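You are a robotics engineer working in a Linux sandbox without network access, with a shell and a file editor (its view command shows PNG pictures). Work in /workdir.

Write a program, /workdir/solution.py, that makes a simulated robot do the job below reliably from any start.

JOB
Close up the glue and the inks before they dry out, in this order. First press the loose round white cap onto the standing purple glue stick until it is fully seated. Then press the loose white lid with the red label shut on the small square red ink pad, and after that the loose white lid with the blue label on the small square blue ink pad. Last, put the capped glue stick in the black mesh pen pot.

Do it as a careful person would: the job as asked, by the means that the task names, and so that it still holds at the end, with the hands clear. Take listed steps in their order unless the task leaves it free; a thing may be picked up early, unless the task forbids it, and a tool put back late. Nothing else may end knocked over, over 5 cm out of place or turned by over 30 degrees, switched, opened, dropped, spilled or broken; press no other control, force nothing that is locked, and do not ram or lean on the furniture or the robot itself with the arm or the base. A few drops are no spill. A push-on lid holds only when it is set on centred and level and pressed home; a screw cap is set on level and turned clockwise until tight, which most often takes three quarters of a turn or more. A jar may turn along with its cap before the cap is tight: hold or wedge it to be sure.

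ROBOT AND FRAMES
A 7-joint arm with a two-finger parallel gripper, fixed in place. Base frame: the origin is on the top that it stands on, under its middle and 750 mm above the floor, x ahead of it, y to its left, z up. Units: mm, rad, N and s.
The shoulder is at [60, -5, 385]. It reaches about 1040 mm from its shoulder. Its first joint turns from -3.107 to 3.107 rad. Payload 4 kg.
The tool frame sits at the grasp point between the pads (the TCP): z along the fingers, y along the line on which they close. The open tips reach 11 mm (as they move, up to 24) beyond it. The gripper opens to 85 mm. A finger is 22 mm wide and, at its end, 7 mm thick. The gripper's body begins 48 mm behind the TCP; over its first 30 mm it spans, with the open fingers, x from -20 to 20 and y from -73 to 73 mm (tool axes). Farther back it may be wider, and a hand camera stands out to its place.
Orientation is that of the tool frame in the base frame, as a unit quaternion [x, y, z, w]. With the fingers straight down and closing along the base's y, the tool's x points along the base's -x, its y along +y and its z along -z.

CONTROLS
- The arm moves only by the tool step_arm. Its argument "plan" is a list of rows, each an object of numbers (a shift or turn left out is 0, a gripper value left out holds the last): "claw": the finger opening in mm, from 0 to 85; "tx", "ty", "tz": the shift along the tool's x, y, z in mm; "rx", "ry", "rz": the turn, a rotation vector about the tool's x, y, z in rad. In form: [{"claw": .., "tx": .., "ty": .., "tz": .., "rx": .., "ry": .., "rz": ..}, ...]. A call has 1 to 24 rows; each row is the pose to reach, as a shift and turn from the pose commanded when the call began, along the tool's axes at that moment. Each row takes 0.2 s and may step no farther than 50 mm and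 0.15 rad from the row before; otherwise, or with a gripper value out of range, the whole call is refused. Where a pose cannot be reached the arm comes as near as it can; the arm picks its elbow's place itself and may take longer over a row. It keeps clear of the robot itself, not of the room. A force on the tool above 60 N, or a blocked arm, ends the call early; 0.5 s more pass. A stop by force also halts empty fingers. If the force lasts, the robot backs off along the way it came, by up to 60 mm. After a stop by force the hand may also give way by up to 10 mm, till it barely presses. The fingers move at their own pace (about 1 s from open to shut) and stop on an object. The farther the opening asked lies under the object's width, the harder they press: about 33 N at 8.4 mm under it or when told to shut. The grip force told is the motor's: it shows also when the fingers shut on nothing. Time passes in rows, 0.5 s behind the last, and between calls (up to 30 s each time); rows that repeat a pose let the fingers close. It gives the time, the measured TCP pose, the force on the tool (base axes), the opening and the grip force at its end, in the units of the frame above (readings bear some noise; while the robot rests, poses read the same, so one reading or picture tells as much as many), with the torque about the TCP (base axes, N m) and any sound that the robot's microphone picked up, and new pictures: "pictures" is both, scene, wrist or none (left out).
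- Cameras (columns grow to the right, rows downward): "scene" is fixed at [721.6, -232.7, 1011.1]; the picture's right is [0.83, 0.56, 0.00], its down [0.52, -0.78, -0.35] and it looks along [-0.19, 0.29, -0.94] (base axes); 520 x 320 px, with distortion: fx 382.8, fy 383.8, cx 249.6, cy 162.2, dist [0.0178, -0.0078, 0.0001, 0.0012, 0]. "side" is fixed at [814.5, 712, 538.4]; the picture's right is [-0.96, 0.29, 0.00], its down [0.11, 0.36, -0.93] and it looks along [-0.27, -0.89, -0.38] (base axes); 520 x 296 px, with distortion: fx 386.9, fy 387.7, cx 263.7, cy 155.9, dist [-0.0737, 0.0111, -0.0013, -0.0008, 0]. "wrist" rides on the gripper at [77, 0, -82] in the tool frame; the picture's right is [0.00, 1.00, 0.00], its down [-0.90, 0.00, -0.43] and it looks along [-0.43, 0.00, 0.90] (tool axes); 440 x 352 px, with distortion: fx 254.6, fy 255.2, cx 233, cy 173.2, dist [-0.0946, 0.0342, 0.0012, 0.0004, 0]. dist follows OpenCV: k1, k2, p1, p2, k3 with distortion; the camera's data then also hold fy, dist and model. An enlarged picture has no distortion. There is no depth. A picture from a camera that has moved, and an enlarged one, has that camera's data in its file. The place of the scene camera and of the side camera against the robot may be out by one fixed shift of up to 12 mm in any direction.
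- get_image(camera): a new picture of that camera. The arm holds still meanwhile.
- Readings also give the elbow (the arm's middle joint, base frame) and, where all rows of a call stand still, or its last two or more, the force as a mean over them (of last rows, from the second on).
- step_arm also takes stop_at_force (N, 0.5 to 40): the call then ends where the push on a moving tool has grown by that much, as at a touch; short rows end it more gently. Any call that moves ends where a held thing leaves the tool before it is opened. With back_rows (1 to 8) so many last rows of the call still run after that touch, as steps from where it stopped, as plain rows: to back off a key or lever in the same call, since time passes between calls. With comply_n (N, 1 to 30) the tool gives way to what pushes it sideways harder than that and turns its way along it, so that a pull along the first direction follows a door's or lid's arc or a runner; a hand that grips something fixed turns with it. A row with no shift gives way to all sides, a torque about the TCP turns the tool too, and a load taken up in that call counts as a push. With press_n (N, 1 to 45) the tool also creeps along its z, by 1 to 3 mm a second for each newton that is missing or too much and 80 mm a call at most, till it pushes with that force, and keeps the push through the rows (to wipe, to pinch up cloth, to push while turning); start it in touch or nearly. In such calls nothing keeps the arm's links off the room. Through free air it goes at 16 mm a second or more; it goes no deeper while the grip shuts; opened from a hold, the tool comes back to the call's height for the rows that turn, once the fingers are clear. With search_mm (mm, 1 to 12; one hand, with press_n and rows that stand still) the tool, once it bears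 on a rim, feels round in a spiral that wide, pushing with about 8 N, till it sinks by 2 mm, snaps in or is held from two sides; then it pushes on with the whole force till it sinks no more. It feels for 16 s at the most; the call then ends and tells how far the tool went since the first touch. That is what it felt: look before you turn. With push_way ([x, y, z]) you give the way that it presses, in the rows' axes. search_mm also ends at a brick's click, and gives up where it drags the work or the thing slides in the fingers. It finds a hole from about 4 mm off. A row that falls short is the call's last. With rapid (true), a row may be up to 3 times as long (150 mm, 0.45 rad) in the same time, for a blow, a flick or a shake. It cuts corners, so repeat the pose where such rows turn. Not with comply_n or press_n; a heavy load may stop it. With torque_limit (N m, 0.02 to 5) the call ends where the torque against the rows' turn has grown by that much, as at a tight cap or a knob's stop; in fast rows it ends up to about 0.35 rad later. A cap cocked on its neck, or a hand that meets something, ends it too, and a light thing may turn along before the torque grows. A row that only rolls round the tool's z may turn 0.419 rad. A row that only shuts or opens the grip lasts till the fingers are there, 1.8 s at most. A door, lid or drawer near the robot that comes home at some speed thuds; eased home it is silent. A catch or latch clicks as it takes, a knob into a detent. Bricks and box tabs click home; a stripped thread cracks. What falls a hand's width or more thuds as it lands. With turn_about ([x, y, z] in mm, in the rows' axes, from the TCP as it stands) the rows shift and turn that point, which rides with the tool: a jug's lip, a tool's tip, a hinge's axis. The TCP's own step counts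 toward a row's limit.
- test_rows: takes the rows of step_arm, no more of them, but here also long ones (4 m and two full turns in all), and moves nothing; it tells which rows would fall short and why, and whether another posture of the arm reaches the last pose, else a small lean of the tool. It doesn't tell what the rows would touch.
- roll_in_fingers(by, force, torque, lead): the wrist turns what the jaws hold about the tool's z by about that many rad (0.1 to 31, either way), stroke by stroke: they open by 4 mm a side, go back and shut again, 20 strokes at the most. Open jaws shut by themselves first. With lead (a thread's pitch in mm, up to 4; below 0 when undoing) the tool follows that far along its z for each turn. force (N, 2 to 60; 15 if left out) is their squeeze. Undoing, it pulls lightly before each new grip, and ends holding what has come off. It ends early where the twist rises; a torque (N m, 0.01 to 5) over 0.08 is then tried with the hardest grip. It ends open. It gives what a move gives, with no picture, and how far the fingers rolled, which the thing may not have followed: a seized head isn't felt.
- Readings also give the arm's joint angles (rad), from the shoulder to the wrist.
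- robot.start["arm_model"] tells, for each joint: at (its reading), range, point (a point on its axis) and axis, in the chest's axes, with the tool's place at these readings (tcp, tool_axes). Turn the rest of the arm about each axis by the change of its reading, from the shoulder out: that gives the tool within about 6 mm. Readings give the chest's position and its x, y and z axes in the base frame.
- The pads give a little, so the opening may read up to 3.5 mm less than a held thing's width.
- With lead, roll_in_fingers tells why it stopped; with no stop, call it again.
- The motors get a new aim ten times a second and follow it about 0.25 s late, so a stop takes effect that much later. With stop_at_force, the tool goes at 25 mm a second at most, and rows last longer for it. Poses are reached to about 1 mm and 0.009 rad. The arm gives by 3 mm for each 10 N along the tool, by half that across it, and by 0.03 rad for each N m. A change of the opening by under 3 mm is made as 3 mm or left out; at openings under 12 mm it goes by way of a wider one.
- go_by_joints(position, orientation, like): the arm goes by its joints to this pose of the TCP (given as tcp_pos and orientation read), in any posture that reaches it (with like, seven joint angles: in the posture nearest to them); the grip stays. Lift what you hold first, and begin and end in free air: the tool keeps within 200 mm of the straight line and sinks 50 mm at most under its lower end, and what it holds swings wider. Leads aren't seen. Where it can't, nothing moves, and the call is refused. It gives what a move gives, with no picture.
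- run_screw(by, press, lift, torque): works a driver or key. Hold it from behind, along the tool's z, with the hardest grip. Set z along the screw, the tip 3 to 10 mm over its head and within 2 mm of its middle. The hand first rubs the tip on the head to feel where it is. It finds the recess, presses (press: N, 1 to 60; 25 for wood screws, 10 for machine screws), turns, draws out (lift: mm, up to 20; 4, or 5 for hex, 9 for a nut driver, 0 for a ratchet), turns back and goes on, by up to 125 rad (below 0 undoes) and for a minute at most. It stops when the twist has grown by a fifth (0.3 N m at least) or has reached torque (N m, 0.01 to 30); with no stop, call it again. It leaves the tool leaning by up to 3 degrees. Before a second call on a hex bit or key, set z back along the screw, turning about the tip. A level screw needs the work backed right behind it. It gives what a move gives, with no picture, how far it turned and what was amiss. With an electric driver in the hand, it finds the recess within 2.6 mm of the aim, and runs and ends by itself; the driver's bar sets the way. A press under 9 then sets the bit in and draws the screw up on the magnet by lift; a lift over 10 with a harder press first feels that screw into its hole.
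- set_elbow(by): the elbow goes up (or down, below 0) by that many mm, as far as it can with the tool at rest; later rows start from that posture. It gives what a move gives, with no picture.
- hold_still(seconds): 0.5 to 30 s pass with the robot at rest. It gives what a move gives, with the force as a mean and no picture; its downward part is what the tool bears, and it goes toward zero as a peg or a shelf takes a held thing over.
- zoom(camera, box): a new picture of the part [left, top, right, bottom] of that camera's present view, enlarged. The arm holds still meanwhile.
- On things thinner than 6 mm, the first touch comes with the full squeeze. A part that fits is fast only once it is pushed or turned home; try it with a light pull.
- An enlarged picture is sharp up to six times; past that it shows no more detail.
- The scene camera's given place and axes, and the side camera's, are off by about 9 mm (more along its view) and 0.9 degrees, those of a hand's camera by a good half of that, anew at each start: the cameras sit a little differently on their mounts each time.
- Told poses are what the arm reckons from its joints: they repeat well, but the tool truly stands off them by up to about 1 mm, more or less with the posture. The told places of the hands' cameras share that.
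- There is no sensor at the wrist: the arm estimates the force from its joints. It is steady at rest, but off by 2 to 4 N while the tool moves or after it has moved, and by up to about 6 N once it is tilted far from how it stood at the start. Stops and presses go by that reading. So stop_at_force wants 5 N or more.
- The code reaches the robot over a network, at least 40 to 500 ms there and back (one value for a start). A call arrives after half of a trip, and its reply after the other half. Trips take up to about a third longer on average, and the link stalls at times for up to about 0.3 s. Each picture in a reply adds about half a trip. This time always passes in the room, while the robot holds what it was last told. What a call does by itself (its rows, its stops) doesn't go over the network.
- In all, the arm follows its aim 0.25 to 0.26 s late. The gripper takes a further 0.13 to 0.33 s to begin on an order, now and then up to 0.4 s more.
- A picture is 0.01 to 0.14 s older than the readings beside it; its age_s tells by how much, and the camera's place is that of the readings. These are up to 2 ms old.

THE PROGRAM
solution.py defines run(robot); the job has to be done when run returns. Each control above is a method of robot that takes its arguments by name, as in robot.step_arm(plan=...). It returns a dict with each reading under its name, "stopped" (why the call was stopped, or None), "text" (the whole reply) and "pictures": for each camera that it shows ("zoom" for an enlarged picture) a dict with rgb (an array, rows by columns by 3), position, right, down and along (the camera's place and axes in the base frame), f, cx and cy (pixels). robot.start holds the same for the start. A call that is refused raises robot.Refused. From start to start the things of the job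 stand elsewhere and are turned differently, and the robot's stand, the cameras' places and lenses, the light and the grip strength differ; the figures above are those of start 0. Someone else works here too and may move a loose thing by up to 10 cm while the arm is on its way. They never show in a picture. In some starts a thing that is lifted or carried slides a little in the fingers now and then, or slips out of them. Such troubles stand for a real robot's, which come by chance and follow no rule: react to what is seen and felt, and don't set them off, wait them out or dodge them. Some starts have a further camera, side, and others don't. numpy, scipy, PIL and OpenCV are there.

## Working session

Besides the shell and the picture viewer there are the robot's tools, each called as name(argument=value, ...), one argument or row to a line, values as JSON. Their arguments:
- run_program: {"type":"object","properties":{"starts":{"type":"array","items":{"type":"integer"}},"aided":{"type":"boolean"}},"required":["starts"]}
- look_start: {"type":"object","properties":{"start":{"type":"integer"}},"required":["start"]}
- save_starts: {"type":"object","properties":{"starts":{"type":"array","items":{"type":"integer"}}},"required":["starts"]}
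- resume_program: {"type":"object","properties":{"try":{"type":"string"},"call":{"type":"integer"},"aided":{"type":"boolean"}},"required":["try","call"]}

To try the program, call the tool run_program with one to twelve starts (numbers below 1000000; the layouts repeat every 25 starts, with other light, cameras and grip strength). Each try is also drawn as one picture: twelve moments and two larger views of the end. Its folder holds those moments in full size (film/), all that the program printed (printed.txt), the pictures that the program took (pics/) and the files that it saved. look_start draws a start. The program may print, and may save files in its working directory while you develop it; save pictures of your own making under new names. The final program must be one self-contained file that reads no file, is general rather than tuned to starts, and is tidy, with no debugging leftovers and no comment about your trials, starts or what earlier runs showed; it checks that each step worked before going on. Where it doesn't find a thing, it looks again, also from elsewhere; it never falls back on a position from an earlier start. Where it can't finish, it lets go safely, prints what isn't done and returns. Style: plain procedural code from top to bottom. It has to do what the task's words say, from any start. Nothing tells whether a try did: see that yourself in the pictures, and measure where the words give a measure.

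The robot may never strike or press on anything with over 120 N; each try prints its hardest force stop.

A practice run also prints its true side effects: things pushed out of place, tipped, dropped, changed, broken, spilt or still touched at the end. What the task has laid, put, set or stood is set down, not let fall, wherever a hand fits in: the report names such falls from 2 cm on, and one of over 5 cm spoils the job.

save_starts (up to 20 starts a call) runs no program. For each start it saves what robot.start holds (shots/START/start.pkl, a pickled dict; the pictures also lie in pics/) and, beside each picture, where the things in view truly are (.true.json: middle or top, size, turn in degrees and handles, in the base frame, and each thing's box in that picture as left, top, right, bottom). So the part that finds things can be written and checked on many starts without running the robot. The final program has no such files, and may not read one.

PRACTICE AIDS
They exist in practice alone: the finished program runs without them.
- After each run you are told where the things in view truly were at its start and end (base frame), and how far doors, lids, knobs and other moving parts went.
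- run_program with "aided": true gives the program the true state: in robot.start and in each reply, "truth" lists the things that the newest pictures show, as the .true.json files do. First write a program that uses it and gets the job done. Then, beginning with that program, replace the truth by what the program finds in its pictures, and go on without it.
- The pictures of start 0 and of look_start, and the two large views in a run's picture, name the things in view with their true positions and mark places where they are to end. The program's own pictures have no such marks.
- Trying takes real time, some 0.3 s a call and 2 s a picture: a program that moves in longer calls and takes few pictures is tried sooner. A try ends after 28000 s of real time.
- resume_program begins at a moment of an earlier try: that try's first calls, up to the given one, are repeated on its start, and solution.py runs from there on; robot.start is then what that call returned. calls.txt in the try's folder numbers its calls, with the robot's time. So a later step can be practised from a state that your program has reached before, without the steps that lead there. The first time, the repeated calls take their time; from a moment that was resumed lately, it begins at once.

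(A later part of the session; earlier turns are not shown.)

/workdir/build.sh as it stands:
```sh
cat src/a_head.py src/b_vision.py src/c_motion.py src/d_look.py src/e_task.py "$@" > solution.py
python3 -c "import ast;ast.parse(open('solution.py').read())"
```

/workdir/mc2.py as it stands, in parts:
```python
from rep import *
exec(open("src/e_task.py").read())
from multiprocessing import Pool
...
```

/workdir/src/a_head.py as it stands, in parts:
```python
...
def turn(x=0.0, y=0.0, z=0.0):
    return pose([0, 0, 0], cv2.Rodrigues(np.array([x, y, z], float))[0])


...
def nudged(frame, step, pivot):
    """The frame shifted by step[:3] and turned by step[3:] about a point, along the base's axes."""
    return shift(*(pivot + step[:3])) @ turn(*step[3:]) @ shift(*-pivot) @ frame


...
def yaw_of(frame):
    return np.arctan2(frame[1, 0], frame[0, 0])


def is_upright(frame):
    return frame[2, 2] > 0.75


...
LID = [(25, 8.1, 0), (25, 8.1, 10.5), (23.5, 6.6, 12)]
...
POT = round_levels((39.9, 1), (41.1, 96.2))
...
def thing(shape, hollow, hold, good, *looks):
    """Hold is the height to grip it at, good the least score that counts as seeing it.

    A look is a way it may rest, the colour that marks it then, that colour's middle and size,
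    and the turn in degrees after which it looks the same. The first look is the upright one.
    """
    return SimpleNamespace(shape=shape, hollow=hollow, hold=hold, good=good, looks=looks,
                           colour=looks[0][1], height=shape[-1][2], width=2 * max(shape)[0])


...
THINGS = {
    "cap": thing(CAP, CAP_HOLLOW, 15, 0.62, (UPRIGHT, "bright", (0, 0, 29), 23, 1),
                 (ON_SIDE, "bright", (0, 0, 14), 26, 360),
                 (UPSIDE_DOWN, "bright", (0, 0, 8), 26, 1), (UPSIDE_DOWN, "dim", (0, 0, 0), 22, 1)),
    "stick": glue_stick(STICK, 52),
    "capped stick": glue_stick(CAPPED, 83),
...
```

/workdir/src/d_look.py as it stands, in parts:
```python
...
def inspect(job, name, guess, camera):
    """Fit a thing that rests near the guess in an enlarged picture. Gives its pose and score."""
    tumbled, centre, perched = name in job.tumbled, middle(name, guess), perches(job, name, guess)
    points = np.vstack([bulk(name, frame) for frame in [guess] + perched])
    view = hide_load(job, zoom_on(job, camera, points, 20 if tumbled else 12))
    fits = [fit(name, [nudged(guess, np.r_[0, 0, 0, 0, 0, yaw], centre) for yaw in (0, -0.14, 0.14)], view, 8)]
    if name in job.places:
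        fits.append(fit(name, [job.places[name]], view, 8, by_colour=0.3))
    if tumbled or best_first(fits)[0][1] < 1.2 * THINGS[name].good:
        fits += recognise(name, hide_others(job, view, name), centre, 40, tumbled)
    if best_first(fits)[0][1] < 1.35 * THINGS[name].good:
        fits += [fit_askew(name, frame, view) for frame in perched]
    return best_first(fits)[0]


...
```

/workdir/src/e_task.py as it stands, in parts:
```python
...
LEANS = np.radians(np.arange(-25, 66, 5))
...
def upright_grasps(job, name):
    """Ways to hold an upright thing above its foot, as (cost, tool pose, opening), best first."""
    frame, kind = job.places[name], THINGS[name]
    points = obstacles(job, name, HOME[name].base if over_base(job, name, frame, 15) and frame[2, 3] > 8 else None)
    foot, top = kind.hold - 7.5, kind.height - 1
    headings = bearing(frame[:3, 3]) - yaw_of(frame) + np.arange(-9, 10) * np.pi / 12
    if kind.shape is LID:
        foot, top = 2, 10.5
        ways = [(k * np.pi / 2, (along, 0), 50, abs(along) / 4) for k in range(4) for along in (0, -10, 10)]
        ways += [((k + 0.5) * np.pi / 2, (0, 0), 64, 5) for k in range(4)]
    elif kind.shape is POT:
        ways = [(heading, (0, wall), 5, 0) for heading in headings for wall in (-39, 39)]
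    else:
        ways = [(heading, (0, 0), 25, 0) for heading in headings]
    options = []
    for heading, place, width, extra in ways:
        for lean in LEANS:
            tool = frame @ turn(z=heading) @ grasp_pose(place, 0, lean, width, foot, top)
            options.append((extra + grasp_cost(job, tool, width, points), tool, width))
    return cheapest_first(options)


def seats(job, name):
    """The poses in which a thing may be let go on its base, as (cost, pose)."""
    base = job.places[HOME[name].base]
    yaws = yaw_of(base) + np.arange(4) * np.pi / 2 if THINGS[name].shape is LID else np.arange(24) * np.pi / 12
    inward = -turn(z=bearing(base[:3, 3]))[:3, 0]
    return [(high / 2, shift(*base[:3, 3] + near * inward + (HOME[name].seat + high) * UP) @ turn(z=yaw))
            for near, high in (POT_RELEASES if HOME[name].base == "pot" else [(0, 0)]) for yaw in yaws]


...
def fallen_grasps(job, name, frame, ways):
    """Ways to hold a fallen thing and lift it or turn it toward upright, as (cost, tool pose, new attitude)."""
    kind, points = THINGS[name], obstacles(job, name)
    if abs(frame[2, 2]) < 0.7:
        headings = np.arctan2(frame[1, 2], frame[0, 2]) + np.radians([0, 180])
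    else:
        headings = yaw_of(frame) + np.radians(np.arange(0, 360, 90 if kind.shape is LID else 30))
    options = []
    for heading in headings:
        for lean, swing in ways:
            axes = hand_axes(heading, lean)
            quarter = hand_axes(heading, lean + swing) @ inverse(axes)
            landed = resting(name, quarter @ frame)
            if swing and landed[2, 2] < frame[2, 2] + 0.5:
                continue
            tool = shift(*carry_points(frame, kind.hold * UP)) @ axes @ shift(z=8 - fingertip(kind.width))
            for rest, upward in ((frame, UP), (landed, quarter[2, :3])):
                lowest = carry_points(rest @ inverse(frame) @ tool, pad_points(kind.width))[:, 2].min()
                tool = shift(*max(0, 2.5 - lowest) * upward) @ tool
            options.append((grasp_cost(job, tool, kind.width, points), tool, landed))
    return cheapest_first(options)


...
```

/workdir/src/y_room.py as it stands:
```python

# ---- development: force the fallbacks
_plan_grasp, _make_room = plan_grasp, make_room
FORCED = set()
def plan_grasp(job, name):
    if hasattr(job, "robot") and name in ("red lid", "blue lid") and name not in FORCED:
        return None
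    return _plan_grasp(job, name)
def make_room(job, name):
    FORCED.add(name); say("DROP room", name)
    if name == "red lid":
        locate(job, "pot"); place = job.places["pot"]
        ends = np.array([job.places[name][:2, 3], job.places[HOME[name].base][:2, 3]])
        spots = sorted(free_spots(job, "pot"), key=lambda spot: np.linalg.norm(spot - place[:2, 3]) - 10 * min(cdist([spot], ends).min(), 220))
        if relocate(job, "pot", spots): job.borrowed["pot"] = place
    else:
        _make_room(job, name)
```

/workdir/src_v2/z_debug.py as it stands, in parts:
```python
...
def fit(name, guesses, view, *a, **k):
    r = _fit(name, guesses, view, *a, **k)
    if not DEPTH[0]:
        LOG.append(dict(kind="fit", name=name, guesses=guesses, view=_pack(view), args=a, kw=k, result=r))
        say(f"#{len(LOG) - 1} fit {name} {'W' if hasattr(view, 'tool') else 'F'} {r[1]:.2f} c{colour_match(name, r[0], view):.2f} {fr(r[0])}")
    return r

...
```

```bash
cd /workdir && for r in 027_start38 027_start51; do echo == $r; sed -n '/DROP room red/,/^close blue/p' runs/$r/out.txt | grep -E "pot|put_down|grip|step|let_go|take" | grep -v "rec pot" | cut -c1-150 | head -48; done
```

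```text
== 027_start38
  visit pot
    #115 fit pot W 0.75 c0.84 [1018.9  -69.     0.3] up1.00 yaw-0
    #116 fit pot W 0.79 c0.84 [1019.   -69.     0.3] up1.00 yaw8
  take pot [995.4 -37.1  97.3] up-0.42 yaw26 swing[31. 57.] twist-28 w5
    #117 fit pot W 0.79 c0.97 [1020.7  -68.9    0.7] up1.00 yaw16
    #118 fit pot W 0.78 c0.97 [1020.6  -68.9    0.8] up1.00 yaw8
    step {'stop_at_force': 7} [997.4 -38.1  99. ] F [0.4 0.7 0.3]  
   -> take False 18.7
  take red lid [ 329.7 -150.    23.4] up-1.00 yaw0 swing[ 0. -0.] twist-29 w50
    step {'stop_at_force': 7} [ 330.8 -150.1   23.8] F [0.3 1.1 0. ]  
   -> take True 49.9
      grip True [-0.16 -0.03  0.02] [-0.   0.1 -0.2] 49.9
    step {'stop_at_force': 7} [ 699.7 -149.2   37. ] F [ 0.4 -0.5  0.3]  stopped in row 7: the force on the tool changed by as much as was asked; the 
    let_go 
    step {'stop_at_force': 7} [ 698.6 -148.9   49.3] F [ 0.1  0.4 -0.8]  stopped in row 3: the force on the tool changed by as much as was asked; the 
    step {} [ 699.9 -148.8   48.9] F [-1.4  0.5 11.2]  
    step {} [ 699.7 -148.9   48.7] F [-1.9  0.5 14.8]  
    step {} [ 699.6 -148.7   47.6] F [-3.3  1.1 18.3] heard: snap 
    step {} [ 699.7 -148.8   47.5] F [-4.1  1.8 22.1] heard: snap 
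visit pot
  #140 fit pot W 0.69 c0.96 [1054.5  -74.2    0.2] up1.00 yaw-0
  #141 fit pot W 0.43 c0.67 [1025.1  -66.9    1.2] up1.00 yaw16
  #142 fit pot W 0.36 c0.71 [1024.4  -65.4    0.6] up1.00 yaw24
  #143 fit pot W 0.33 c0.67 [1020.6  -68.8    0.6] up1.00 yaw16
take pot [1034.9 -108.7   97.2] up-0.42 yaw-19 swing[-14.  63.] twist13 w5
  #145 fit pot W 0.76 c0.94 [1056.6  -73.     0.2] up1.00 yaw-8
  #146 fit pot W 0.78 c0.94 [1056.6  -73.     0.3] up1.00 yaw-0
  step {'stop_at_force': 7} [1037.  -104.9  112.7] F [ 0.4 -2.6 -1.2] heard: snap stopped in row 8: the force on the tool changed by as much as was as
 -> take False 19.2
visit pot
  #149 fit pot W 0.68 c0.96 [1095.2  -74.8    0.4] up1.00 yaw-8
  #150 fit pot W 0.37 c0.53 [1056.5  -72.8    0. ] up1.00 yaw-0
  #151 fit pot W 0.34 c0.66 [1060.3  -65.3   -0.1] up1.00 yaw-8
  #152 fit pot W 0.40 c0.69 [1059.3  -65.3    0.2] up1.00 yaw-1
== 027_start51
  visit pot
    #104 fit pot W 0.53 c0.61 [629.8 594.    0.5] up1.00 yaw8
    #105 fit pot W 0.65 c0.62 [629.7 594.    0.5] up1.00 yaw-8
  take pot [593.3 608.5 104.2] up-0.94 yaw61 swing[ 4. 20.] twist-12 w5
    #106 fit pot W 0.79 c0.99 [629.9 593.    0.5] up1.00 yaw-16
    #107 fit pot W 0.78 c0.99 [629.9 593.    0.5] up1.00 yaw-8
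    step {'stop_at_force': 7} [593.1 607.3 103.4] F [-0.3 -0.5  1. ]  
   -> take True 5.3
  put_down [377.  359.1   0. ] up1.00 yaw-8 swing[ 6. 19.] twist-17
    #108 fit pot W 0.66 c0.99 [375.7 358.3  14.5] up1.00 yaw-8
    grip True [-1.72 -0.14  1.13] [ 0.  -0.1  0. ] 5.3
    step {'stop_at_force': 7} [339.8 369.4 103.6] F [-1.1 -0.4 -0.3]  stopped in row 3: the force on the tool changed by as much as was asked; the com
    let_go 
  take red lid [269.9 128.9  24.5] up-0.98 yaw45 swing[ -2. -10.] twist-13 w50
    step {'stop_at_force': 7} [269.2 128.4  24.8] F [ 0.1 -1.7 -0.2]  
   -> take True 49.9
      grip True [ 0.22 -0.01  0.1 ] [-0.1  0.  -0.1] 49.9
    step {'stop_at_force': 7} [325.2 229.6  38.3] F [-0.4 -0.8  2.5]  stopped in row 6: the force on the tool changed by as much as was asked; the com
    let_go 
    step {'stop_at_force': 7} [323.9 229.4  49.2] F [-0.5  0.7  2.1]  stopped in row 3: the force on the tool changed by as much as was asked; the com
    step {} [324.  229.6  48.9] F [-1.2  0.   8.3]  
    step {} [324.2 229.7  48.7] F [-2.3  0.3 15.5]  
    step {} [324.  229.4  47.5] F [-2.9 -1.3 20.9] heard: snap 
    step {} [324.  229.5  47.4] F [-2.2 -2.  25.8] heard: snap 
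visit pot
  #130 fit pot W 0.79 c1.00 [374.6 360.4   0.1] up1.00 yaw-8
  #131 fit pot W 0.74 c1.00 [374.4 360.3  -0.3] up1.00 yaw-8
take pot [337.6 373.4 103.8] up-0.94 yaw64 swing[ 4. 20.] twist-11 w5
  #133 fit pot W 0.81 c1.00 [375.4 360.5   0.4] up1.00 yaw-16
  #134 fit pot W 0.81 c1.00 [375.4 360.6   0.4] up1.00 yaw-8
  step {'stop_at_force': 7} [339.  373.6 103.4] F [-0.3  0.3  1. ] heard: snap 
 -> take True 5.9
put_down [629.7 594.    0. ] up1.00 yaw-8 swing[ 8. 18.] twist-24
  #136 fit pot W 0.60 c0.59 [629.5 587.6  14.6] up1.00 yaw-8
  grip True [-5.71  0.25  0.37] [-0.1 -3.9 -0.1] 5.9
  step {'stop_at_force': 7} [591.5 600.5 104.7] F [-1.2 -1.6 -2.3] heard: snap stopped in row 3: the force on the tool changed by as much as was asked
  let_go 
visit pot
  #139 fit pot W 0.55 c0.62 [626.8 597.3   0.5] up1.00 yaw-0
  #140 fit pot W 0.62 c0.61 [626.7 597.5   0.2] up1.00 yaw-9
```

```bash
cd /workdir && python3 - <<'E'
p='src/e_task.py'; s=open(p).read()
s=s.replace('''        for lean in LEANS:
            tool = frame @ turn(z=heading)''','''        for lean in LEANS[LEANS < 0.7] if kind.shape is POT else LEANS:
            tool = frame @ turn(z=heading)''')
s=s.replace('''yaws = yaw_of(base) + np.arange(4) * np.pi / 2 if THINGS[name].shape is LID else np.arange(24) * np.pi / 12''','''yaws = np.arange(24) * np.pi / 12 if THINGS[name].round else yaw_of(base) + np.arange(4) * np.pi / 2''')
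s=s.replace('''np.arange(0, 360, 90 if kind.shape is LID else 30)''','''np.arange(0, 360, 30 if kind.round else 90)''')
open(p,'w').write(s)
p='src/a_head.py'; s=open(p).read()
s=s.replace('''looks=looks,
                           colour=looks[0][1], height''','''looks=looks, colour=looks[0][1],
                           round=shape[0][0] == shape[0][1], height''')
open(p,'w').write(s)
p='src/d_look.py'; s=open(p).read()
s=s.replace('''    fits = [fit(name, [nudged(guess, np.r_[0, 0, 0, 0, 0, yaw], centre) for yaw in (0, -0.14, 0.14)], view, 8)]''','''    yaws = (0,) if THINGS[name].round and is_upright(guess) else (0, -0.14, 0.14)
    fits = [fit(name, [nudged(guess, np.r_[0, 0, 0, 0, 0, yaw], centre) for yaw in yaws], view, 8)]''')
open(p,'w').write(s)
E
sh build.sh src/z_debug.py src/y_room.py; python3 mc2.py "[43,59,62]"; (timeout 3000 python3 mc2.py "range(100,330)" > mc2.out 2>&1 &)
```

```text
43 6s [room blue lid] take pot [905.  98.] l25 w5 -> [484. 183.] take pot [484. 183.] l25 w5 -> [905.  98.]
59 8s [room blue lid] take capped stick [517. -30.] l0 w25 -> [362.   6.] [room blue lid] take pot [894. -53.] l25 w5 -> [797.  28.] take pot [797.  28.] l25 w5 -> [894. -53.]
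62 4s [room red lid] take pot [828. 160.] l15 w5 -> [819.  42.] take pot [819.  42.] l15 w5 -> [828. 160.]
```

run_program(
  starts=[50,54],
)

```text
start 50: the program ran to its end; ended at 338 s after 242 calls; force stops 0; side effects: none; picture: runs/028_start50/film.png
truly, at the start (base frame, mm): purple glue stick middle [795.0, -148.0, 44.0], turned -34.0 degrees; red ink pad middle [604.0, -189.0, 10.0], turned 32.0 degrees; blue ink pad middle [539.0, -6.0, 10.0], turned 17.0 degrees; pen pot middle [902.0, -34.0, 49.0], turned 132.0 degrees; small acrylic block middle [580.0, -286.0, 12.0], turned -175.0 degrees; black ink pad middle [496.0, -380.0, 11.0], turned 161.0 degrees; red ink pad lid middle [430.0, -150.0, 6.0], turned 180.0 degrees; black ink pad lid middle [496.0, -380.0, 6.0], turned 161.0 degrees; dog stamp middle [598.0, -372.0, 19.0], turned 180.0 degrees; large acrylic block middle [597.0, -373.0, 9.0], turned 0.0 degrees; stamp scrubbing pad middle [290.0, -220.0, 7.0], turned 180.0 degrees; bone stamp middle [327.0, -390.0, 6.0], turned 180.0 degrees; stamp case lid middle [285.0, -369.0, 16.0], turned to -0.0 degrees (shut 0.0, open 178.0); purple glue stick cap middle [660.0, -100.0, 15.0], turned 180.0 degrees; stamp case middle [285.0, -367.0, 5.0], turned 180.0 degrees; white card scrap middle [710.0, -283.0, 0.0], its own corners [[765.0, -242.0, 0.0], [657.0, -241.0, 0.0], [656.0, -325.0, 0.0], [764.0, -326.0, 0.0]], 100% lying open
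truly, at the end (base frame, mm): purple glue stick middle [903.0, -33.0, 48.0], turned -19.0 degrees; red ink pad middle [604.0, -189.0, 10.0], turned 32.0 degrees; blue ink pad middle [540.0, -6.0, 10.0], turned 17.0 degrees; pen pot middle [902.0, -32.0, 49.0], turned 130.0 degrees; purple glue stick cap middle [903.0, -33.0, 87.0], turned -164.0 degrees; red ink pad lid middle [604.0, -189.0, 18.0], turned 122.0 degrees; blue ink pad lid middle [540.0, -6.0, 18.0], turned -164.0 degrees; white card scrap middle [710.0, -283.0, 0.0], its own corners [[765.0, -242.0, 0.0], [657.0, -241.0, 0.0], [656.0, -325.0, 0.0], [764.0, -326.0, 0.0]], 100% lying open; small acrylic block middle [580.0, -286.0, 12.0], turned -175.0 degrees; dog stamp middle [598.0, -372.0, 19.0], turned 180.0 degrees; large acrylic block middle [597.0, -373.0, 9.0], turned 0.0 degrees
truly, parts that move: stamp case lid turns from 0 (shut) to 178 (open) degrees: -0 at the start, -0 to -0 on the way, -0 at the end; stamping platform lid turns from 0 (shut) to 180 (open) degrees: -0.3 at the start, -0.3 to -0.3 on the way, -0.3 at the end
The job is done.

start 54: the program ran to its end; ended at 280 s after 230 calls; force stops 0; side effects: none; picture: runs/028_start54/film.png
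truly, at the start (base frame, mm): purple glue stick middle [658.0, 334.0, 44.0], turned 66.0 degrees; red ink pad middle [345.0, 410.0, 10.0], turned 119.0 degrees; blue ink pad middle [222.0, 437.0, 10.0], turned -93.0 degrees; pen pot middle [662.0, 607.0, 49.0], turned -92.0 degrees; dog stamp middle [545.0, 90.0, 19.0], turned -135.0 degrees; small acrylic block middle [471.0, 137.0, 12.0], turned -130.0 degrees; large acrylic block middle [544.0, 87.0, 9.0], turned 45.0 degrees; black ink pad middle [478.0, 12.0, 11.0], turned -153.0 degrees; black ink pad lid middle [478.0, 12.0, 6.0], turned -153.0 degrees; white card scrap middle [561.0, 232.0, 0.0], its own corners [[570.0, 300.0, 0.0], [493.0, 224.0, 0.0], [552.0, 164.0, 0.0], [629.0, 240.0, 0.0]], 100% lying open; paw stamp middle [642.0, -41.0, 19.0], turned -135.0 degrees; red ink pad lid middle [269.0, 127.0, 6.0], turned -135.0 degrees
truly, at the end (base frame, mm): purple glue stick middle [664.0, 603.0, 48.0], turned 81.0 degrees; red ink pad middle [345.0, 411.0, 10.0], turned 119.0 degrees; blue ink pad middle [222.0, 437.0, 10.0], turned -93.0 degrees; pen pot middle [664.0, 603.0, 49.0], turned -92.0 degrees; purple glue stick cap middle [664.0, 603.0, 87.0], turned -135.0 degrees; red ink pad lid middle [345.0, 411.0, 18.0], turned -151.0 degrees; stamping platform lid middle [837.0, 563.0, 14.0], turned to -0.3 degrees (shut 0.0, open 180.0); stamping platform middle [841.0, 559.0, 9.0], turned -135.0 degrees; woof word stamp middle [849.0, 545.0, 10.0], turned 45.0 degrees; white card scrap middle [561.0, 232.0, 0.0], its own corners [[570.0, 299.0, 0.0], [493.0, 224.0, 0.0], [552.0, 164.0, 0.0], [629.0, 240.0, 0.0]], 100% lying open; blue ink pad lid middle [222.0, 437.0, 18.0], turned -93.0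 degrees; kraft card offcut middle [909.0, 378.0, 0.0], its own corners [[941.0, 403.0, 0.0], [871.0, 394.0, 0.0], [876.0, 354.0, 0.0], [946.0, 363.0, 0.0]], 100% lying open; small acrylic block middle [471.0, 137.0, 12.0], turned -130.0 degrees
truly, parts that move: stamping platform lid turns from 0 (shut) to 180 (open) degrees: -0.3 at the start, -0.3 to -0.3 on the way, -0.3 at the end; stamp case lid turns from 0 (shut) to 178 (open) degrees: -0 at the start, -0 to -0 on the way, -0 at the end
The job is done.
```

```bash
cd /workdir && ls && wc -l src/*.py && cat mc2.out | tail -30 && grep -c . mc2.out && grep -E "FAIL|NOPRESS|NOTBACK" mc2.out | head -20; ps aux | grep mc2 | head
```

```text
H.pkl
H2.pkl
ba.py
ba2.py
build.sh
devlib.py
env.py
ev1.py
ev2.py
ev3.pkl
ev3.py
ev4.py
exp.py
fing.py
m.png
m_scene0.png
m_scene1.png
m_side0.png
m_side1.png
m_wrist0.png
m_wrist1.png
mc.py
mc2.out
mc2.py
mont.py
moved.py
moved2.py
p1.py
p2.py
p3.py
p4.py
pics
rep.py
runs
shots
show_truth.py
solution.py
src
src_v1
src_v2
start0
summ.py
t_scene.py
tr.sh
truth.py
v1.py
v2.py
v3.py
v4.py
v5.py
v6.py
  142 src/a_head.py
  337 src/b_vision.py
  238 src/c_motion.py
  242 src/d_look.py
  494 src/e_task.py
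    1 src/w_pick.py
   21 src/x_exp.py
   17 src/y_room.py
   50 src/y_trouble.py
   83 src/z_debug.py
 1625 total
107 20s [room blue lid] take capped stick [886.  17.] l25 w25 -> [723. -42.] [room blue lid] take blue lid [340. -10.] l10 w50 -> [657.  -6.]
108 18s [room red lid] take red lid [ 330. -150.] l0 w50 -> [ 640. -101.]
148 10s [room blue lid] take blue lid [340. -10.] l5 w50 -> [ 560. -100.]
169 11s [room red lid] take capped stick [801. 131.] l10 w25 -> [703.   7.]
178 9s [room red lid] take pot [839.  -1.] l15 w5 -> [822.  68.] take pot [822.  68.] l15 w5 -> [839.  -1.]
186 5s [room red lid] take red lid [ 330. -150.] l5 w50 -> [717. -83.]
202 10s [room red lid] take capped stick [903.  22.] l25 w25 -> [707. -89.] [room red lid] take red lid [ 330. -150.] l0 w64 -> [633. -94.] [room blue lid] take blue lid [340. -10.] l0 w50 -> [597. -44.]
251 3s [room red lid] take red lid [ 330. -150.] l0 w50 -> [ 613. -166.]
255 6s [room red lid] take red lid [ 330. -150.] l0 w50 -> [666.   6.]
272 2s [room blue lid] take blue lid [340. -10.] l0 w50 -> [657. -63.]
273 2s [room blue lid] take blue lid [340. -10.] l0 w50 -> [630.   3.]
277 9s [room blue lid] take blue lid [340. -10.] l0 w50 -> [664. -85.]
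287 6s [room red lid] take capped stick [798. 163.] l10 w25 -> [634. 138.]
13
agent     5982  0.0  0.0   7696  3280 ?        S    04:53   0:00 timeout 3000 python3 mc2.py range(100,330)
agent     6060  0.0  0.0   4320  2692 ?        S    05:02   0:00 grep mc2
```

```bash
cd /workdir && cat build.sh && cat src/a_head.py src/b_vision.py
```

```text
cat src/a_head.py src/b_vision.py src/c_motion.py src/d_look.py src/e_task.py "$@" > solution.py
python3 -c "import ast;ast.parse(open('solution.py').read())"
"""Cap the glue stick, shut the red and the blue ink pad, and put the stick in the pen pot.

The fixed cameras tell roughly where things are. The hand camera, calibrated on the fingers,
then fits a model of each thing to the edges in its picture, on the table and in the grip.
Poses are 4 x 4 matrices in the base frame; lengths are in mm, forces in N.
"""
from itertools import product
from types import SimpleNamespace

import cv2
import numpy as np
from scipy.ndimage import maximum_filter, maximum_filter1d
from scipy.spatial.distance import cdist
from scipy.spatial.transform import Rotation

UP = np.array([0.0, 0.0, 1.0])


# ---------------------------------------------------------------- poses

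def pose(position, axes=np.eye(3)):
    result = np.eye(4)
    result[:3, :3], result[:3, 3] = axes, position
    return result


def shift(x=0.0, y=0.0, z=0.0):
    return pose([x, y, z])


def turn(x=0.0, y=0.0, z=0.0):
    return pose([0, 0, 0], cv2.Rodrigues(np.array([x, y, z], float))[0])


def inverse(frame):
    return pose(-frame[:3, :3].T @ frame[:3, 3], frame[:3, :3].T)


def carry_points(frame, points):
    return np.asarray(points, float) @ frame[:3, :3].T + frame[:3, 3]


def nudged(frame, step, pivot):
    """The frame shifted by step[:3] and turned by step[3:] about a point, along the base's axes."""
    return shift(*(pivot + step[:3])) @ turn(*step[3:]) @ shift(*-pivot) @ frame


def rotation_vector(frame):
    return Rotation.from_matrix(frame[:3, :3]).as_rotvec()


def yaw_of(frame):
    return np.arctan2(frame[1, 0], frame[0, 0])


def is_upright(frame):
    return frame[2, 2] > 0.75


def unit(vectors):
    return vectors / np.maximum(np.linalg.norm(vectors, axis=-1, keepdims=True), 1e-9)


def ramp(value, low, high):
    return np.clip((value - low) / (high - low), 0, 1)


def apart(a, b):
    """Distance between two poses over the table."""
    return np.linalg.norm(a[:2, 3] - b[:2, 3])


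# ---------------------------------------------------------------- the things

def round_levels(*levels):
    return [(radius, radius, height) for radius, height in levels]


# A shape is a stack of rounded squares (half width, corner radius, height) over its foot.
# A hollow is the same, from its mouth inward.
LID = [(25, 8.1, 0), (25, 8.1, 10.5), (23.5, 6.6, 12)]
LID_HOLLOW = [(22.6, 5.7, 0), (22.6, 5.7, 10)]
LABEL = [(-18.95, -18.95, 12.17), (18.95, -18.95, 12.17), (18.95, -2.27, 12.17), (-18.95, -2.27, 12.17)]
PAD = [(25, 8.1, 1.2), (25, 8.1, 11), (24.45, 7.5, 12), (21.05, 4.6, 12), (20.55, 4.6, 15.3),
       (18, 3.1, 15.3), (18, 3.1, 18.95), (17, 2.2, 20)]
CAP = round_levels((12.48, 0), (12.48, 28), (11.46, 29))
CAP_HOLLOW = round_levels((10.8, 0), (10.8, 27))
BARREL = round_levels((12, 0), (12, 9.6), (12.43, 9.6), (12.43, 68))
STICK = BARREL + round_levels((9.74, 68), (9.74, 81.9), (8.37, 81.9), (8.2, 86.9))
CAPPED = BARREL + round_levels((12.48, 96), (11.46, 97))
POT = round_levels((39.9, 1), (41.1, 96.2))
POT_HOLLOW = round_levels((38.2, 96.5), (38.3, 89), (38.2, 4.2))

UPRIGHT, ON_SIDE, UPSIDE_DOWN = np.eye(4), turn(x=np.pi / 2), turn(x=np.pi)


def thing(shape, hollow, hold, good, *looks):
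    """Hold is the height to grip it at, good the least score that counts as seeing it.

    A look is a way it may rest, the colour that marks it then, that colour's middle and size,
    and the turn in degrees after which it looks the same. The first look is the upright one.
    """
    return SimpleNamespace(shape=shape, hollow=hollow, hold=hold, good=good, looks=looks, colour=looks[0][1],
                           round=shape[0][0] == shape[0][1], height=shape[-1][2], width=2 * max(shape)[0])


def glue_stick(shape, hold):
    return thing(shape, [], hold, 0.44, (UPRIGHT, "purple", (0, 0, 50), 28, 1), (ON_SIDE, "purple", (0, 0, 36), 36, 360))


def lid(colour):
    return thing(LID, LID_HOLLOW, 6, 0.54, (UPRIGHT, colour, (0, -10.6, 12), 26, 360),
                 (UPSIDE_DOWN, "bright", (0, 0, 6), 48, 90))


def pad(colour):
    return thing(PAD, [], None, 0.38, (UPRIGHT, colour, (0, 0, 12), 50, 90))


THINGS = {
    "cap": thing(CAP, CAP_HOLLOW, 15, 0.62, (UPRIGHT, "bright", (0, 0, 29), 23, 1),
                 (ON_SIDE, "bright", (0, 0, 14), 26, 360),
                 (UPSIDE_DOWN, "bright", (0, 0, 8), 26, 1), (UPSIDE_DOWN, "dim", (0, 0, 0), 22, 1)),
    "stick": glue_stick(STICK, 52),
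    "capped stick": glue_stick(CAPPED, 83),
    "red lid": lid("red"),
    "blue lid": lid("blue"),
    "red pad": pad("red"),
    "blue pad": pad("blue"),
    "pot": thing(POT, POT_HOLLOW, 86, 0.37, (UPRIGHT, "dark", (0, 0, 30), 80, 1)),
}

# What each loose thing goes on or in; the height of its foot when it is home and just before
# it enters the fit; and how closely it has to be centred there.
HOME = {
    "cap": SimpleNamespace(base="stick", seat=68, entry=84.5, slack=0.35),
    "red lid": SimpleNamespace(base="red pad", seat=12, entry=18.5, slack=0.5),
    "blue lid": SimpleNamespace(base="blue pad", seat=12, entry=18.5, slack=0.5),
    "capped stick": SimpleNamespace(base="pot", seat=4, entry=100, slack=3),
}


# ---------------------------------------------------------------- pictures

def camera_pose(picture):
    u, _, v = np.linalg.svd(np.column_stack([picture["right"], picture["down"], picture["along"]]))
    return pose(picture["position"], u @ v)


def make_view(picture, camera):
    """A picture with its camera, and how well each pixel fits each colour."""
    rgb = cv2.GaussianBlur(np.asarray(picture["rgb"], np.float32), (0, 0), 0.7)
    lit = rgb[::3, ::3].reshape(-1, 3)
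    plain = lit[(lit.min(1) > 0.72 * lit.max(1)) & (lit.max(1) > 0.45 * np.percentile(lit, 80))]
    grey = np.median(plain if len(plain) > 50 else lit, axis=0)
    r, g, b = np.moveaxis(np.log((rgb + 8) / (grey + 8)), 2, 0)
    light = (r + g + b) / 3
    tint = np.maximum(np.maximum(r, g), b) - np.minimum(np.minimum(r, g), b)
    colours = {
        "red": ramp(r - np.maximum(g, b), 0.15, 0.7) * ramp(g - b, 0.35, 0.15),
        "blue": ramp(b - r, 0.2, 0.7) * ramp(g - r, 0.03, 0.2) * ramp(b - g, 0.08, 0.25),
        "purple": ramp(b - g, 0.06, 0.28) * ramp(g - r, 0.12, 0.0) * ramp(b - r, -0.02, 0.08),
        "pale": ramp(tint, 0.32, 0.18) * ramp(light, -1.0, -0.6),
        "dark": ramp(light, -0.25, -0.65) * ramp(tint, 0.35, 0.2),
        "bright": light - tint,
        "dim": -light - tint,
    }
    return SimpleNamespace(rgb=rgb, colours=colours, camera=camera, free=np.ones(light.shape, np.float32),
                           focal=np.array([picture["f"], picture.get("fy", picture["f"])]),
                           centre=np.array([picture["cx"], picture["cy"]]),
                           lens=picture.get("dist", np.zeros(5)))


def project(view, points):
    local = carry_points(inverse(view.camera), points)
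    depth = np.maximum(local[..., 2], 1.0)
    x, y = local[..., 0] / depth, local[..., 1] / depth
    k1, k2, p1, p2, k3 = view.lens
    rr = np.minimum(x * x + y * y, 2.0)
    k = 1 + rr * (k1 + rr * (k2 + rr * k3))
    bent = [x * k + 2 * p1 * x * y + p2 * (rr + 2 * x * x), y * k + p1 * (rr + 2 * y * y) + 2 * p2 * x * y]
    return np.clip(np.stack(bent, -1) * view.focal + view.centre, -5000, 5000)


def pixels_per_mm(view, point):
    return view.focal[0] / max(carry_points(inverse(view.camera), point)[2], 20.0)


def sample(image, pixels, border=cv2.BORDER_REPLICATE):
    pixels = np.asarray(pixels, np.float32)
    grid = pixels if pixels.ndim == 3 else pixels[None]
    values = cv2.remap(image, grid[..., 0], grid[..., 1], cv2.INTER_LINEAR, borderMode=border)
    return values if pixels.ndim == 3 else values[0]


def in_sight(view, pixels):
    return sample(view.free, pixels, cv2.BORDER_CONSTANT) > 0.9


def hide(view, points):
    """Leave out of the view what lies behind the hull of these points."""
    points = points[carry_points(inverse(view.camera), points)[:, 2] > 10]
    if len(points) > 2:
        cv2.fillConvexPoly(view.free, cv2.convexHull(np.rint(project(view, points)).astype(np.int32)), 0.0)


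# ---------------------------------------------------------------- models

def ring(half, radius, height):
    """Points round one level of a shape, and their outward directions."""
    if half - radius < 0.01:
        angles = np.arange(48) * np.pi / 24
        corners = np.zeros((48, 2))
    else:
        angles = np.concatenate([np.radians([0] * 10 + [22.5, 45, 67.5]) + k * np.pi / 2 for k in range(4)])
        side = np.column_stack([np.ones(13), np.r_[np.linspace(-0.9, 0.9, 10), 1, 1, 1]])
        corners = np.vstack([side, side[:, ::-1] * [-1, 1], -side, side[:, ::-1] * [1, -1]])
    outward = np.column_stack([np.cos(angles), np.sin(angles), 0 * angles])
    return np.column_stack([corners * (half - radius), height + 0 * angles]) + radius * outward, outward


def rings(levels):
    return np.vstack([ring(*level)[0] for level in levels])


def bulk(name, frame):
    return carry_points(frame, rings(THINGS[name].shape))


def middle(name, frame):
    return carry_points(frame, THINGS[name].height / 2 * UP)


def resting(name, attitude):
    """The pose in which a thing rests on the table in this attitude, with its middle over the origin."""
    return shift(*-middle(name, attitude)[:2], -min(bulk(name, attitude)[:, 2].min(), attitude[2, 3])) @ attitude


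def outside_by(half, radius, points):
    """How far points lie outside a rounded square."""
    return np.linalg.norm(np.maximum(np.abs(points[..., :2]) - np.asarray(half - radius)[..., None], 0), axis=-1) - radius


def unhidden(name, points, eye):
    """Which points of a thing the thing itself does not hide from the eye."""
    half, radius, height = np.array(THINGS[name].shape, float).T
    height = height + 1e-4 * np.arange(len(height))
    steps = np.array([0.4, 0.8, 1.5, 2.5, 4, 6, 9, 13, 18, 24, 32, 42, 55, 70])
    probes = points[:, None] + unit(eye - points)[:, None] * steps[:, None]
    z = probes[..., 2]
    solid = outside_by(np.interp(z, height, half), np.interp(z, height, radius), probes) < -0.05
    seen = ~(solid & (z > height[0] + 0.05) & (z < height[-1] - 0.05)).any(1)
    if THINGS[name].hollow:
        (half, radius, mouth), floor = THINGS[name].hollow[0], THINGS[name].hollow[-1][2]
        if (eye[2] - mouth) * (mouth - floor) > 0:
            exits = points + (eye - points) * ((mouth - points[:, 2]) / (eye[2] - points[:, 2] + 1e-6))[:, None]
            seen |= ((outside_by(half, radius, points) < 0.3) & (outside_by(half, radius, exits) < 0.01)
                     & ((points[:, 2] - floor) * (mouth - floor) >= 0))
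    return seen


def line(start, end, count):
    return np.linspace(start, end, count), np.tile(unit(np.subtract(end, start)), (count, 1))


def outline(name, frame, view):
    """Points on the edges of a thing that the camera sees, and the edges' directions."""
    shape = THINGS[name].shape
    eye = carry_points(inverse(frame), view.camera[:3, 3])
    edges = [(points, np.cross(UP, outward)) for points, outward in (ring(*level) for level in shape + THINGS[name].hollow)]
    for (half, radius, low), (_, _, high) in zip(shape, shape[1:]):
        distance = np.hypot(*eye[:2])
        if half == radius and high - low > 5 and distance > radius + 3:
            for side in (-1, 1):
                angle = np.arctan2(eye[1], eye[0]) + side * np.arccos(radius / distance)
                x, y = radius * np.cos(angle), radius * np.sin(angle)
                edges.append(line((x, y, low + 1), (x, y, high - 1), int(np.clip((high - low) / 2, 6, 20))))
    if shape is LID:
        edges += [[part[1:-1] for part in line(a, b, 16)] for a, b in zip(LABEL, LABEL[1:] + LABEL[:1])]
    points, directions = (np.vstack(parts) for parts in zip(*edges))
    seen = unhidden(name, points, eye)
    return carry_points(frame, points[seen]), directions[seen] @ frame[:3, :3].T


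def painted(name):
    """Patches of a thing's surface as (colour, points)."""
    shape, colour = THINGS[name].shape, THINGS[name].colour
    barrel = round_levels((12.5, 16), (12.5, 28), (12.5, 40), (12.5, 52), (12.5, 64))
    if shape is LID:
        label = [(x, y, 12.2) for x in np.linspace(-17, 17, 9) for y in (-17, -15.5, -10.6, -5.7, -4.2)]
        white = [(21.5, 5, 12.2), (25, 8.1, 6), (23.8, 7, 0), (7, 2, 9.9), (15, 3, 9.9)]
        return [(colour, np.array(label)), ("pale", rings(white)[::2])]
    if shape is PAD:
        patches = [(colour, [(8, 2, 20), (15, 2, 20), (23, 6, 12), (25, 8.1, 7)])]
    elif shape is CAP:
        patches = [("pale", round_levels((4, 29), (9, 29), (12.5, 7), (12.5, 21), (11.6, 0)))]
    elif shape is POT:
        patches = [(colour, round_levels((39.6, 98), (40, 4), (15, 4.3), (30, 4.3)))]
    elif shape is STICK:
        patches = [(colour, barrel + round_levels((11.2, 68), (9.8, 75))), ("pale", round_levels((5, 87)))]
    else:
        patches = [(colour, barrel), ("pale", round_levels((6, 97), (12.5, 74), (12.5, 80), (12.5, 90)))]
    return [(paint, rings(levels)[::2]) for paint, levels in patches]


# ---------------------------------------------------------------- fitting

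def edge_profiles(view, points, directions, pivot, reach):
    """Edge strength across each model edge, how a small motion moves the model across it, and its share of the outline."""
    pixels = project(view, points)
    seen = in_sight(view, pixels)
    if seen.sum() < 20:
        return None
    points, pixels = points[seen], pixels[seen]
    along = unit(project(view, points + 0.1 * directions[seen]) - pixels)
    across = along[:, ::-1] * [-1, 1]
    slide = np.column_stack([((project(view, points + 0.1 * axis) - pixels) * across).sum(1) * 10
                             for axis in np.eye(3)])
    offsets = np.arange(-np.ceil(reach) - 1, np.ceil(reach) + 1.1, 0.5)
    centres = pixels[:, None] + across[:, None] * offsets[:, None]
    spread = min(3.0, 1.2 * pixels_per_mm(view, pivot))
    colours = sum(sample(view.rgb, centres + t * along[:, None]) for t in np.linspace(-spread, spread, 5)) / 5
    strength = np.linalg.norm(np.gradient(colours, 0.5, axis=1), axis=2)
    crowding = np.exp(-cdist(pixels, pixels, "sqeuclidean") / (2.5 * pixels_per_mm(view, pivot)) ** 2).sum(1)
    return offsets, strength, np.hstack([slide, np.cross(points - pivot, slide)]), 1 / crowding


def credit(strength):
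    return strength ** 2 / (strength ** 2 + 12)


def best_shift(view, edges, pivot, ways, span):
    """The shift along the given ways, up to span, that lays the model's edges best on the picture's."""
    scale = pixels_per_mm(view, pivot)
    found = edge_profiles(view, *edges, pivot, 2 * span * scale + 2)
    if found is None:
        return np.zeros(3), 0.0
    offsets, strength, motion, _ = found
    strength = credit(strength) + 0.15 * np.log1p(strength / 4)
    grid = np.stack(np.meshgrid(*[np.linspace(-1, 1, 17 if len(ways) == 2 else 13)] * len(ways)), -1)
    grid = grid.reshape(-1, len(ways)) @ ways
    best = np.zeros(3)
    for size in (span, span / 4, span / 12):
        widened = maximum_filter1d(strength, 1 + 2 * int(size / 8 * scale), axis=1)
        shifts = best + size * grid
        columns = np.clip(np.rint((shifts @ motion[:, :3].T - offsets[0]) * 2), 0, len(offsets) - 1).astype(int)
        scores = widened[np.arange(len(widened)), columns].mean(1)
        best = shifts[scores.argmax()]
    return best, scores.max()


def refine(views, edges_at, frame, pivot, leeway):
    """Pull a model onto the nearest edges; leeway is the 6 x 6 covariance of its pose.

    Gives the pose and the share of the model's edges that the pictures bear out.
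    """
    moved, support = np.zeros(6), 0.0
    stiffness = np.linalg.inv(leeway)
    for window in (0.7, 0.5, 0.35, 0.25, 0.2, 0.2):
        normal, pull, hits = stiffness.copy(), -stiffness @ moved, []
        for view in views:
            width = max(1.0, window * pixels_per_mm(view, pivot))
            found = edge_profiles(view, *edges_at(nudged(frame, moved, pivot), view), pivot + moved[:3], 2 * width)
            if found is None:
                continue
            offsets, strength, motion, share = found
            rows = np.arange(len(strength))
            peaks = strength >= maximum_filter1d(strength, 3, axis=1)
            k = 1 + (np.sqrt(strength) * peaks * np.exp(-0.5 * (offsets / width) ** 2))[:, 1:-1].argmax(1)
            before, top, after = strength[rows, k - 1], strength[rows, k], strength[rows, k + 1]
            miss = offsets[k] + 0.25 * np.clip((before - after) / np.minimum(before - 2 * top + after, -1e-6), -1, 1)
            weight = credit(top) * peaks[rows, k] / (1 + (1.6 * miss / width) ** 2)
            normal += motion.T @ (motion * weight[:, None])
            pull += motion.T @ (miss * weight)
            hits.append([credit(top) * peaks[rows, k] * (np.abs(miss) < width), share])
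        if not hits:
            return frame, 0.0
        moved = moved + np.linalg.solve(normal, pull)
        hits, shares = np.hstack(hits)
        support = np.average(hits, weights=shares)
    return nudged(frame, moved, pivot), support


def colour_match(name, frame, view):
    """How well the picture's colours on and round a thing fit it, from 0 to 1."""
    colour, scale = THINGS[name].colour, pixels_per_mm(view, middle(name, frame))
    pixels = project(view, bulk(name, frame))
    hull = pixels[cv2.convexHull(pixels.astype(np.float32), returnPoints=False)[:, 0]]
    around = np.vstack([hull + t * (np.roll(hull, 1, 0) - hull) for t in (0, 0.33, 0.67)])
    around += unit(around - pixels.mean(0)) * (1.5 + 3 * scale)
    around = around[in_sight(view, around)]
    if len(around) == 0 or in_sight(view, pixels).mean() < 0.4:
        return 0.0
    outside = sample(view.colours[colour], around)
    match = 1.0 if colour == "bright" else 1 - outside.mean()
    eye = carry_points(inverse(frame), view.camera[:3, 3])
    normals = unit(np.roll(hull, 1, 0) - hull)[:, ::-1] * [-1, 1]
    for paint, points in painted(name):
        pixels = project(view, carry_points(frame, points))
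        off_the_rim = np.abs(pixels @ normals.T - (hull * normals).sum(1)).min(1) > 1.5 * scale
        pixels = pixels[unhidden(name, points, eye) & in_sight(view, pixels) & off_the_rim]
        if len(pixels) < 4:
            match *= 0.8
            continue
        match *= sample(view.colours[paint], pixels).mean()
        if colour == "bright" and frame[2, 2] > -0.75:
            match *= 0.4 + 0.6 * ramp(np.percentile(sample(view.colours[colour], pixels), 75) - np.median(outside), 0, 0.15)
    return match


ON_TABLE = np.diag(np.array([3, 3, 0.4, 0.002, 0.002, 0.1]) ** 2)
ASKEW = np.diag(np.array([3, 3, 3, 0.1, 0.1, 0.1]) ** 2)


def fit(name, guesses, view, span, leeway=ON_TABLE, ways=np.eye(3)[:2], by_colour=0.7):
    """The pose near one of the guesses that explains the picture best, and its score from 0 to 1."""
    def colour_factor(frame):
        return 1 - by_colour + by_colour * colour_match(name, frame, view)

    tried = []
    for guess in guesses:
        step, score = best_shift(view, outline(name, guess, view), middle(name, guess), ways, span)
        tried.append((shift(*step) @ guess, score * colour_factor(shift(*step) @ guess)))
    results = []
    for frame in [frame for frame, _ in best_first(tried)[:3]] + guesses[:1]:
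        frame, support = refine([view], lambda at, seen: outline(name, at, seen), frame, middle(name, frame), leeway)
        results.append((frame, support * colour_factor(frame)))
    return best_first(results)[0]


def fit_askew(name, frame, view):
    """Fit a thing that may lean on another, by ever finer tilts and turns of the best pose so far."""
    for size in (0.25, 0.14, 0.07):
        guesses = [nudged(frame, np.r_[0, 0, 0, tilt], middle(name, frame)) for tilt in product((0, -size, size), repeat=3)]
        frame, score = fit(name, guesses, view, 70 * size, ASKEW, by_colour=0.5)
    return frame, score


def best_first(scored):
    return sorted(scored, key=lambda entry: -entry[1])


def spots(view, colour, size, height, around, radius):
    """Places at a height and within a radius where a colour shows in about this size, best first."""
    ticks = np.arange(-radius - 2 * size, radius + 2 * size, size / 12)
    places = np.stack([*np.meshgrid(around[0] + ticks, around[1] + ticks), np.full((len(ticks),) * 2, height)], -1)
    pixels = project(view, places)
    seen = in_sight(view, pixels).astype(np.float32)
    flat = sample(view.colours[colour], pixels)

    def blurred(sigma):
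        return cv2.GaussianBlur(flat * seen, (0, 0), sigma) / (cv2.GaussianBlur(seen, (0, 0), sigma) + 1e-3)

    response = blurred(3) - blurred(9)
    if colour == "bright":
        sharp = blurred(1.5)
        rim = [np.roll(sharp, (round(10 * np.cos(a)), round(10 * np.sin(a))), (0, 1)) for a in np.arange(12) * np.pi / 6]
        response = np.minimum(2 * response, blurred(2.5) - np.sort(rim, axis=0)[-2])
    near = np.linalg.norm(places[..., :2] - around[:2], axis=-1) < radius
    peaks = (response == maximum_filter(response, 9)) & (response > 0.02) & near & (seen > 0)
    return places[peaks][np.argsort(-response[peaks])[:25]]


def recognise(name, view, around, radius, tumbled=False):
    """Poses within a radius at which the picture may show a thing, with scores, best first."""
    fits = []
    for attitude, colour, mark, size, period in THINGS[name].looks[:None if tumbled else 1]:
        rest = resting(name, attitude)
        mark = carry_points(rest, mark)
        likely = []
        for rank, spot in enumerate(spots(view, colour, size, mark[2], around, radius)):
            frames = [shift(*spot) @ turn(z=yaw) @ shift(*-mark) @ rest for yaw in np.radians(np.arange(0, period, 10))]
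            matches = best_first([(frame, colour_match(name, frame, view)) for frame in frames])
            guesses = [frame for frame, _ in matches[:6 if attitude is UPRIGHT else None]]
            likely.append((guesses, matches[0][1] / (1 + 0.15 * rank)))
        fits += [fit(name, guesses, view, 8 + size / (5 if attitude is UPRIGHT else 3)) for guesses, _ in best_first(likely)[:5]]
    return best_first(fits)
```

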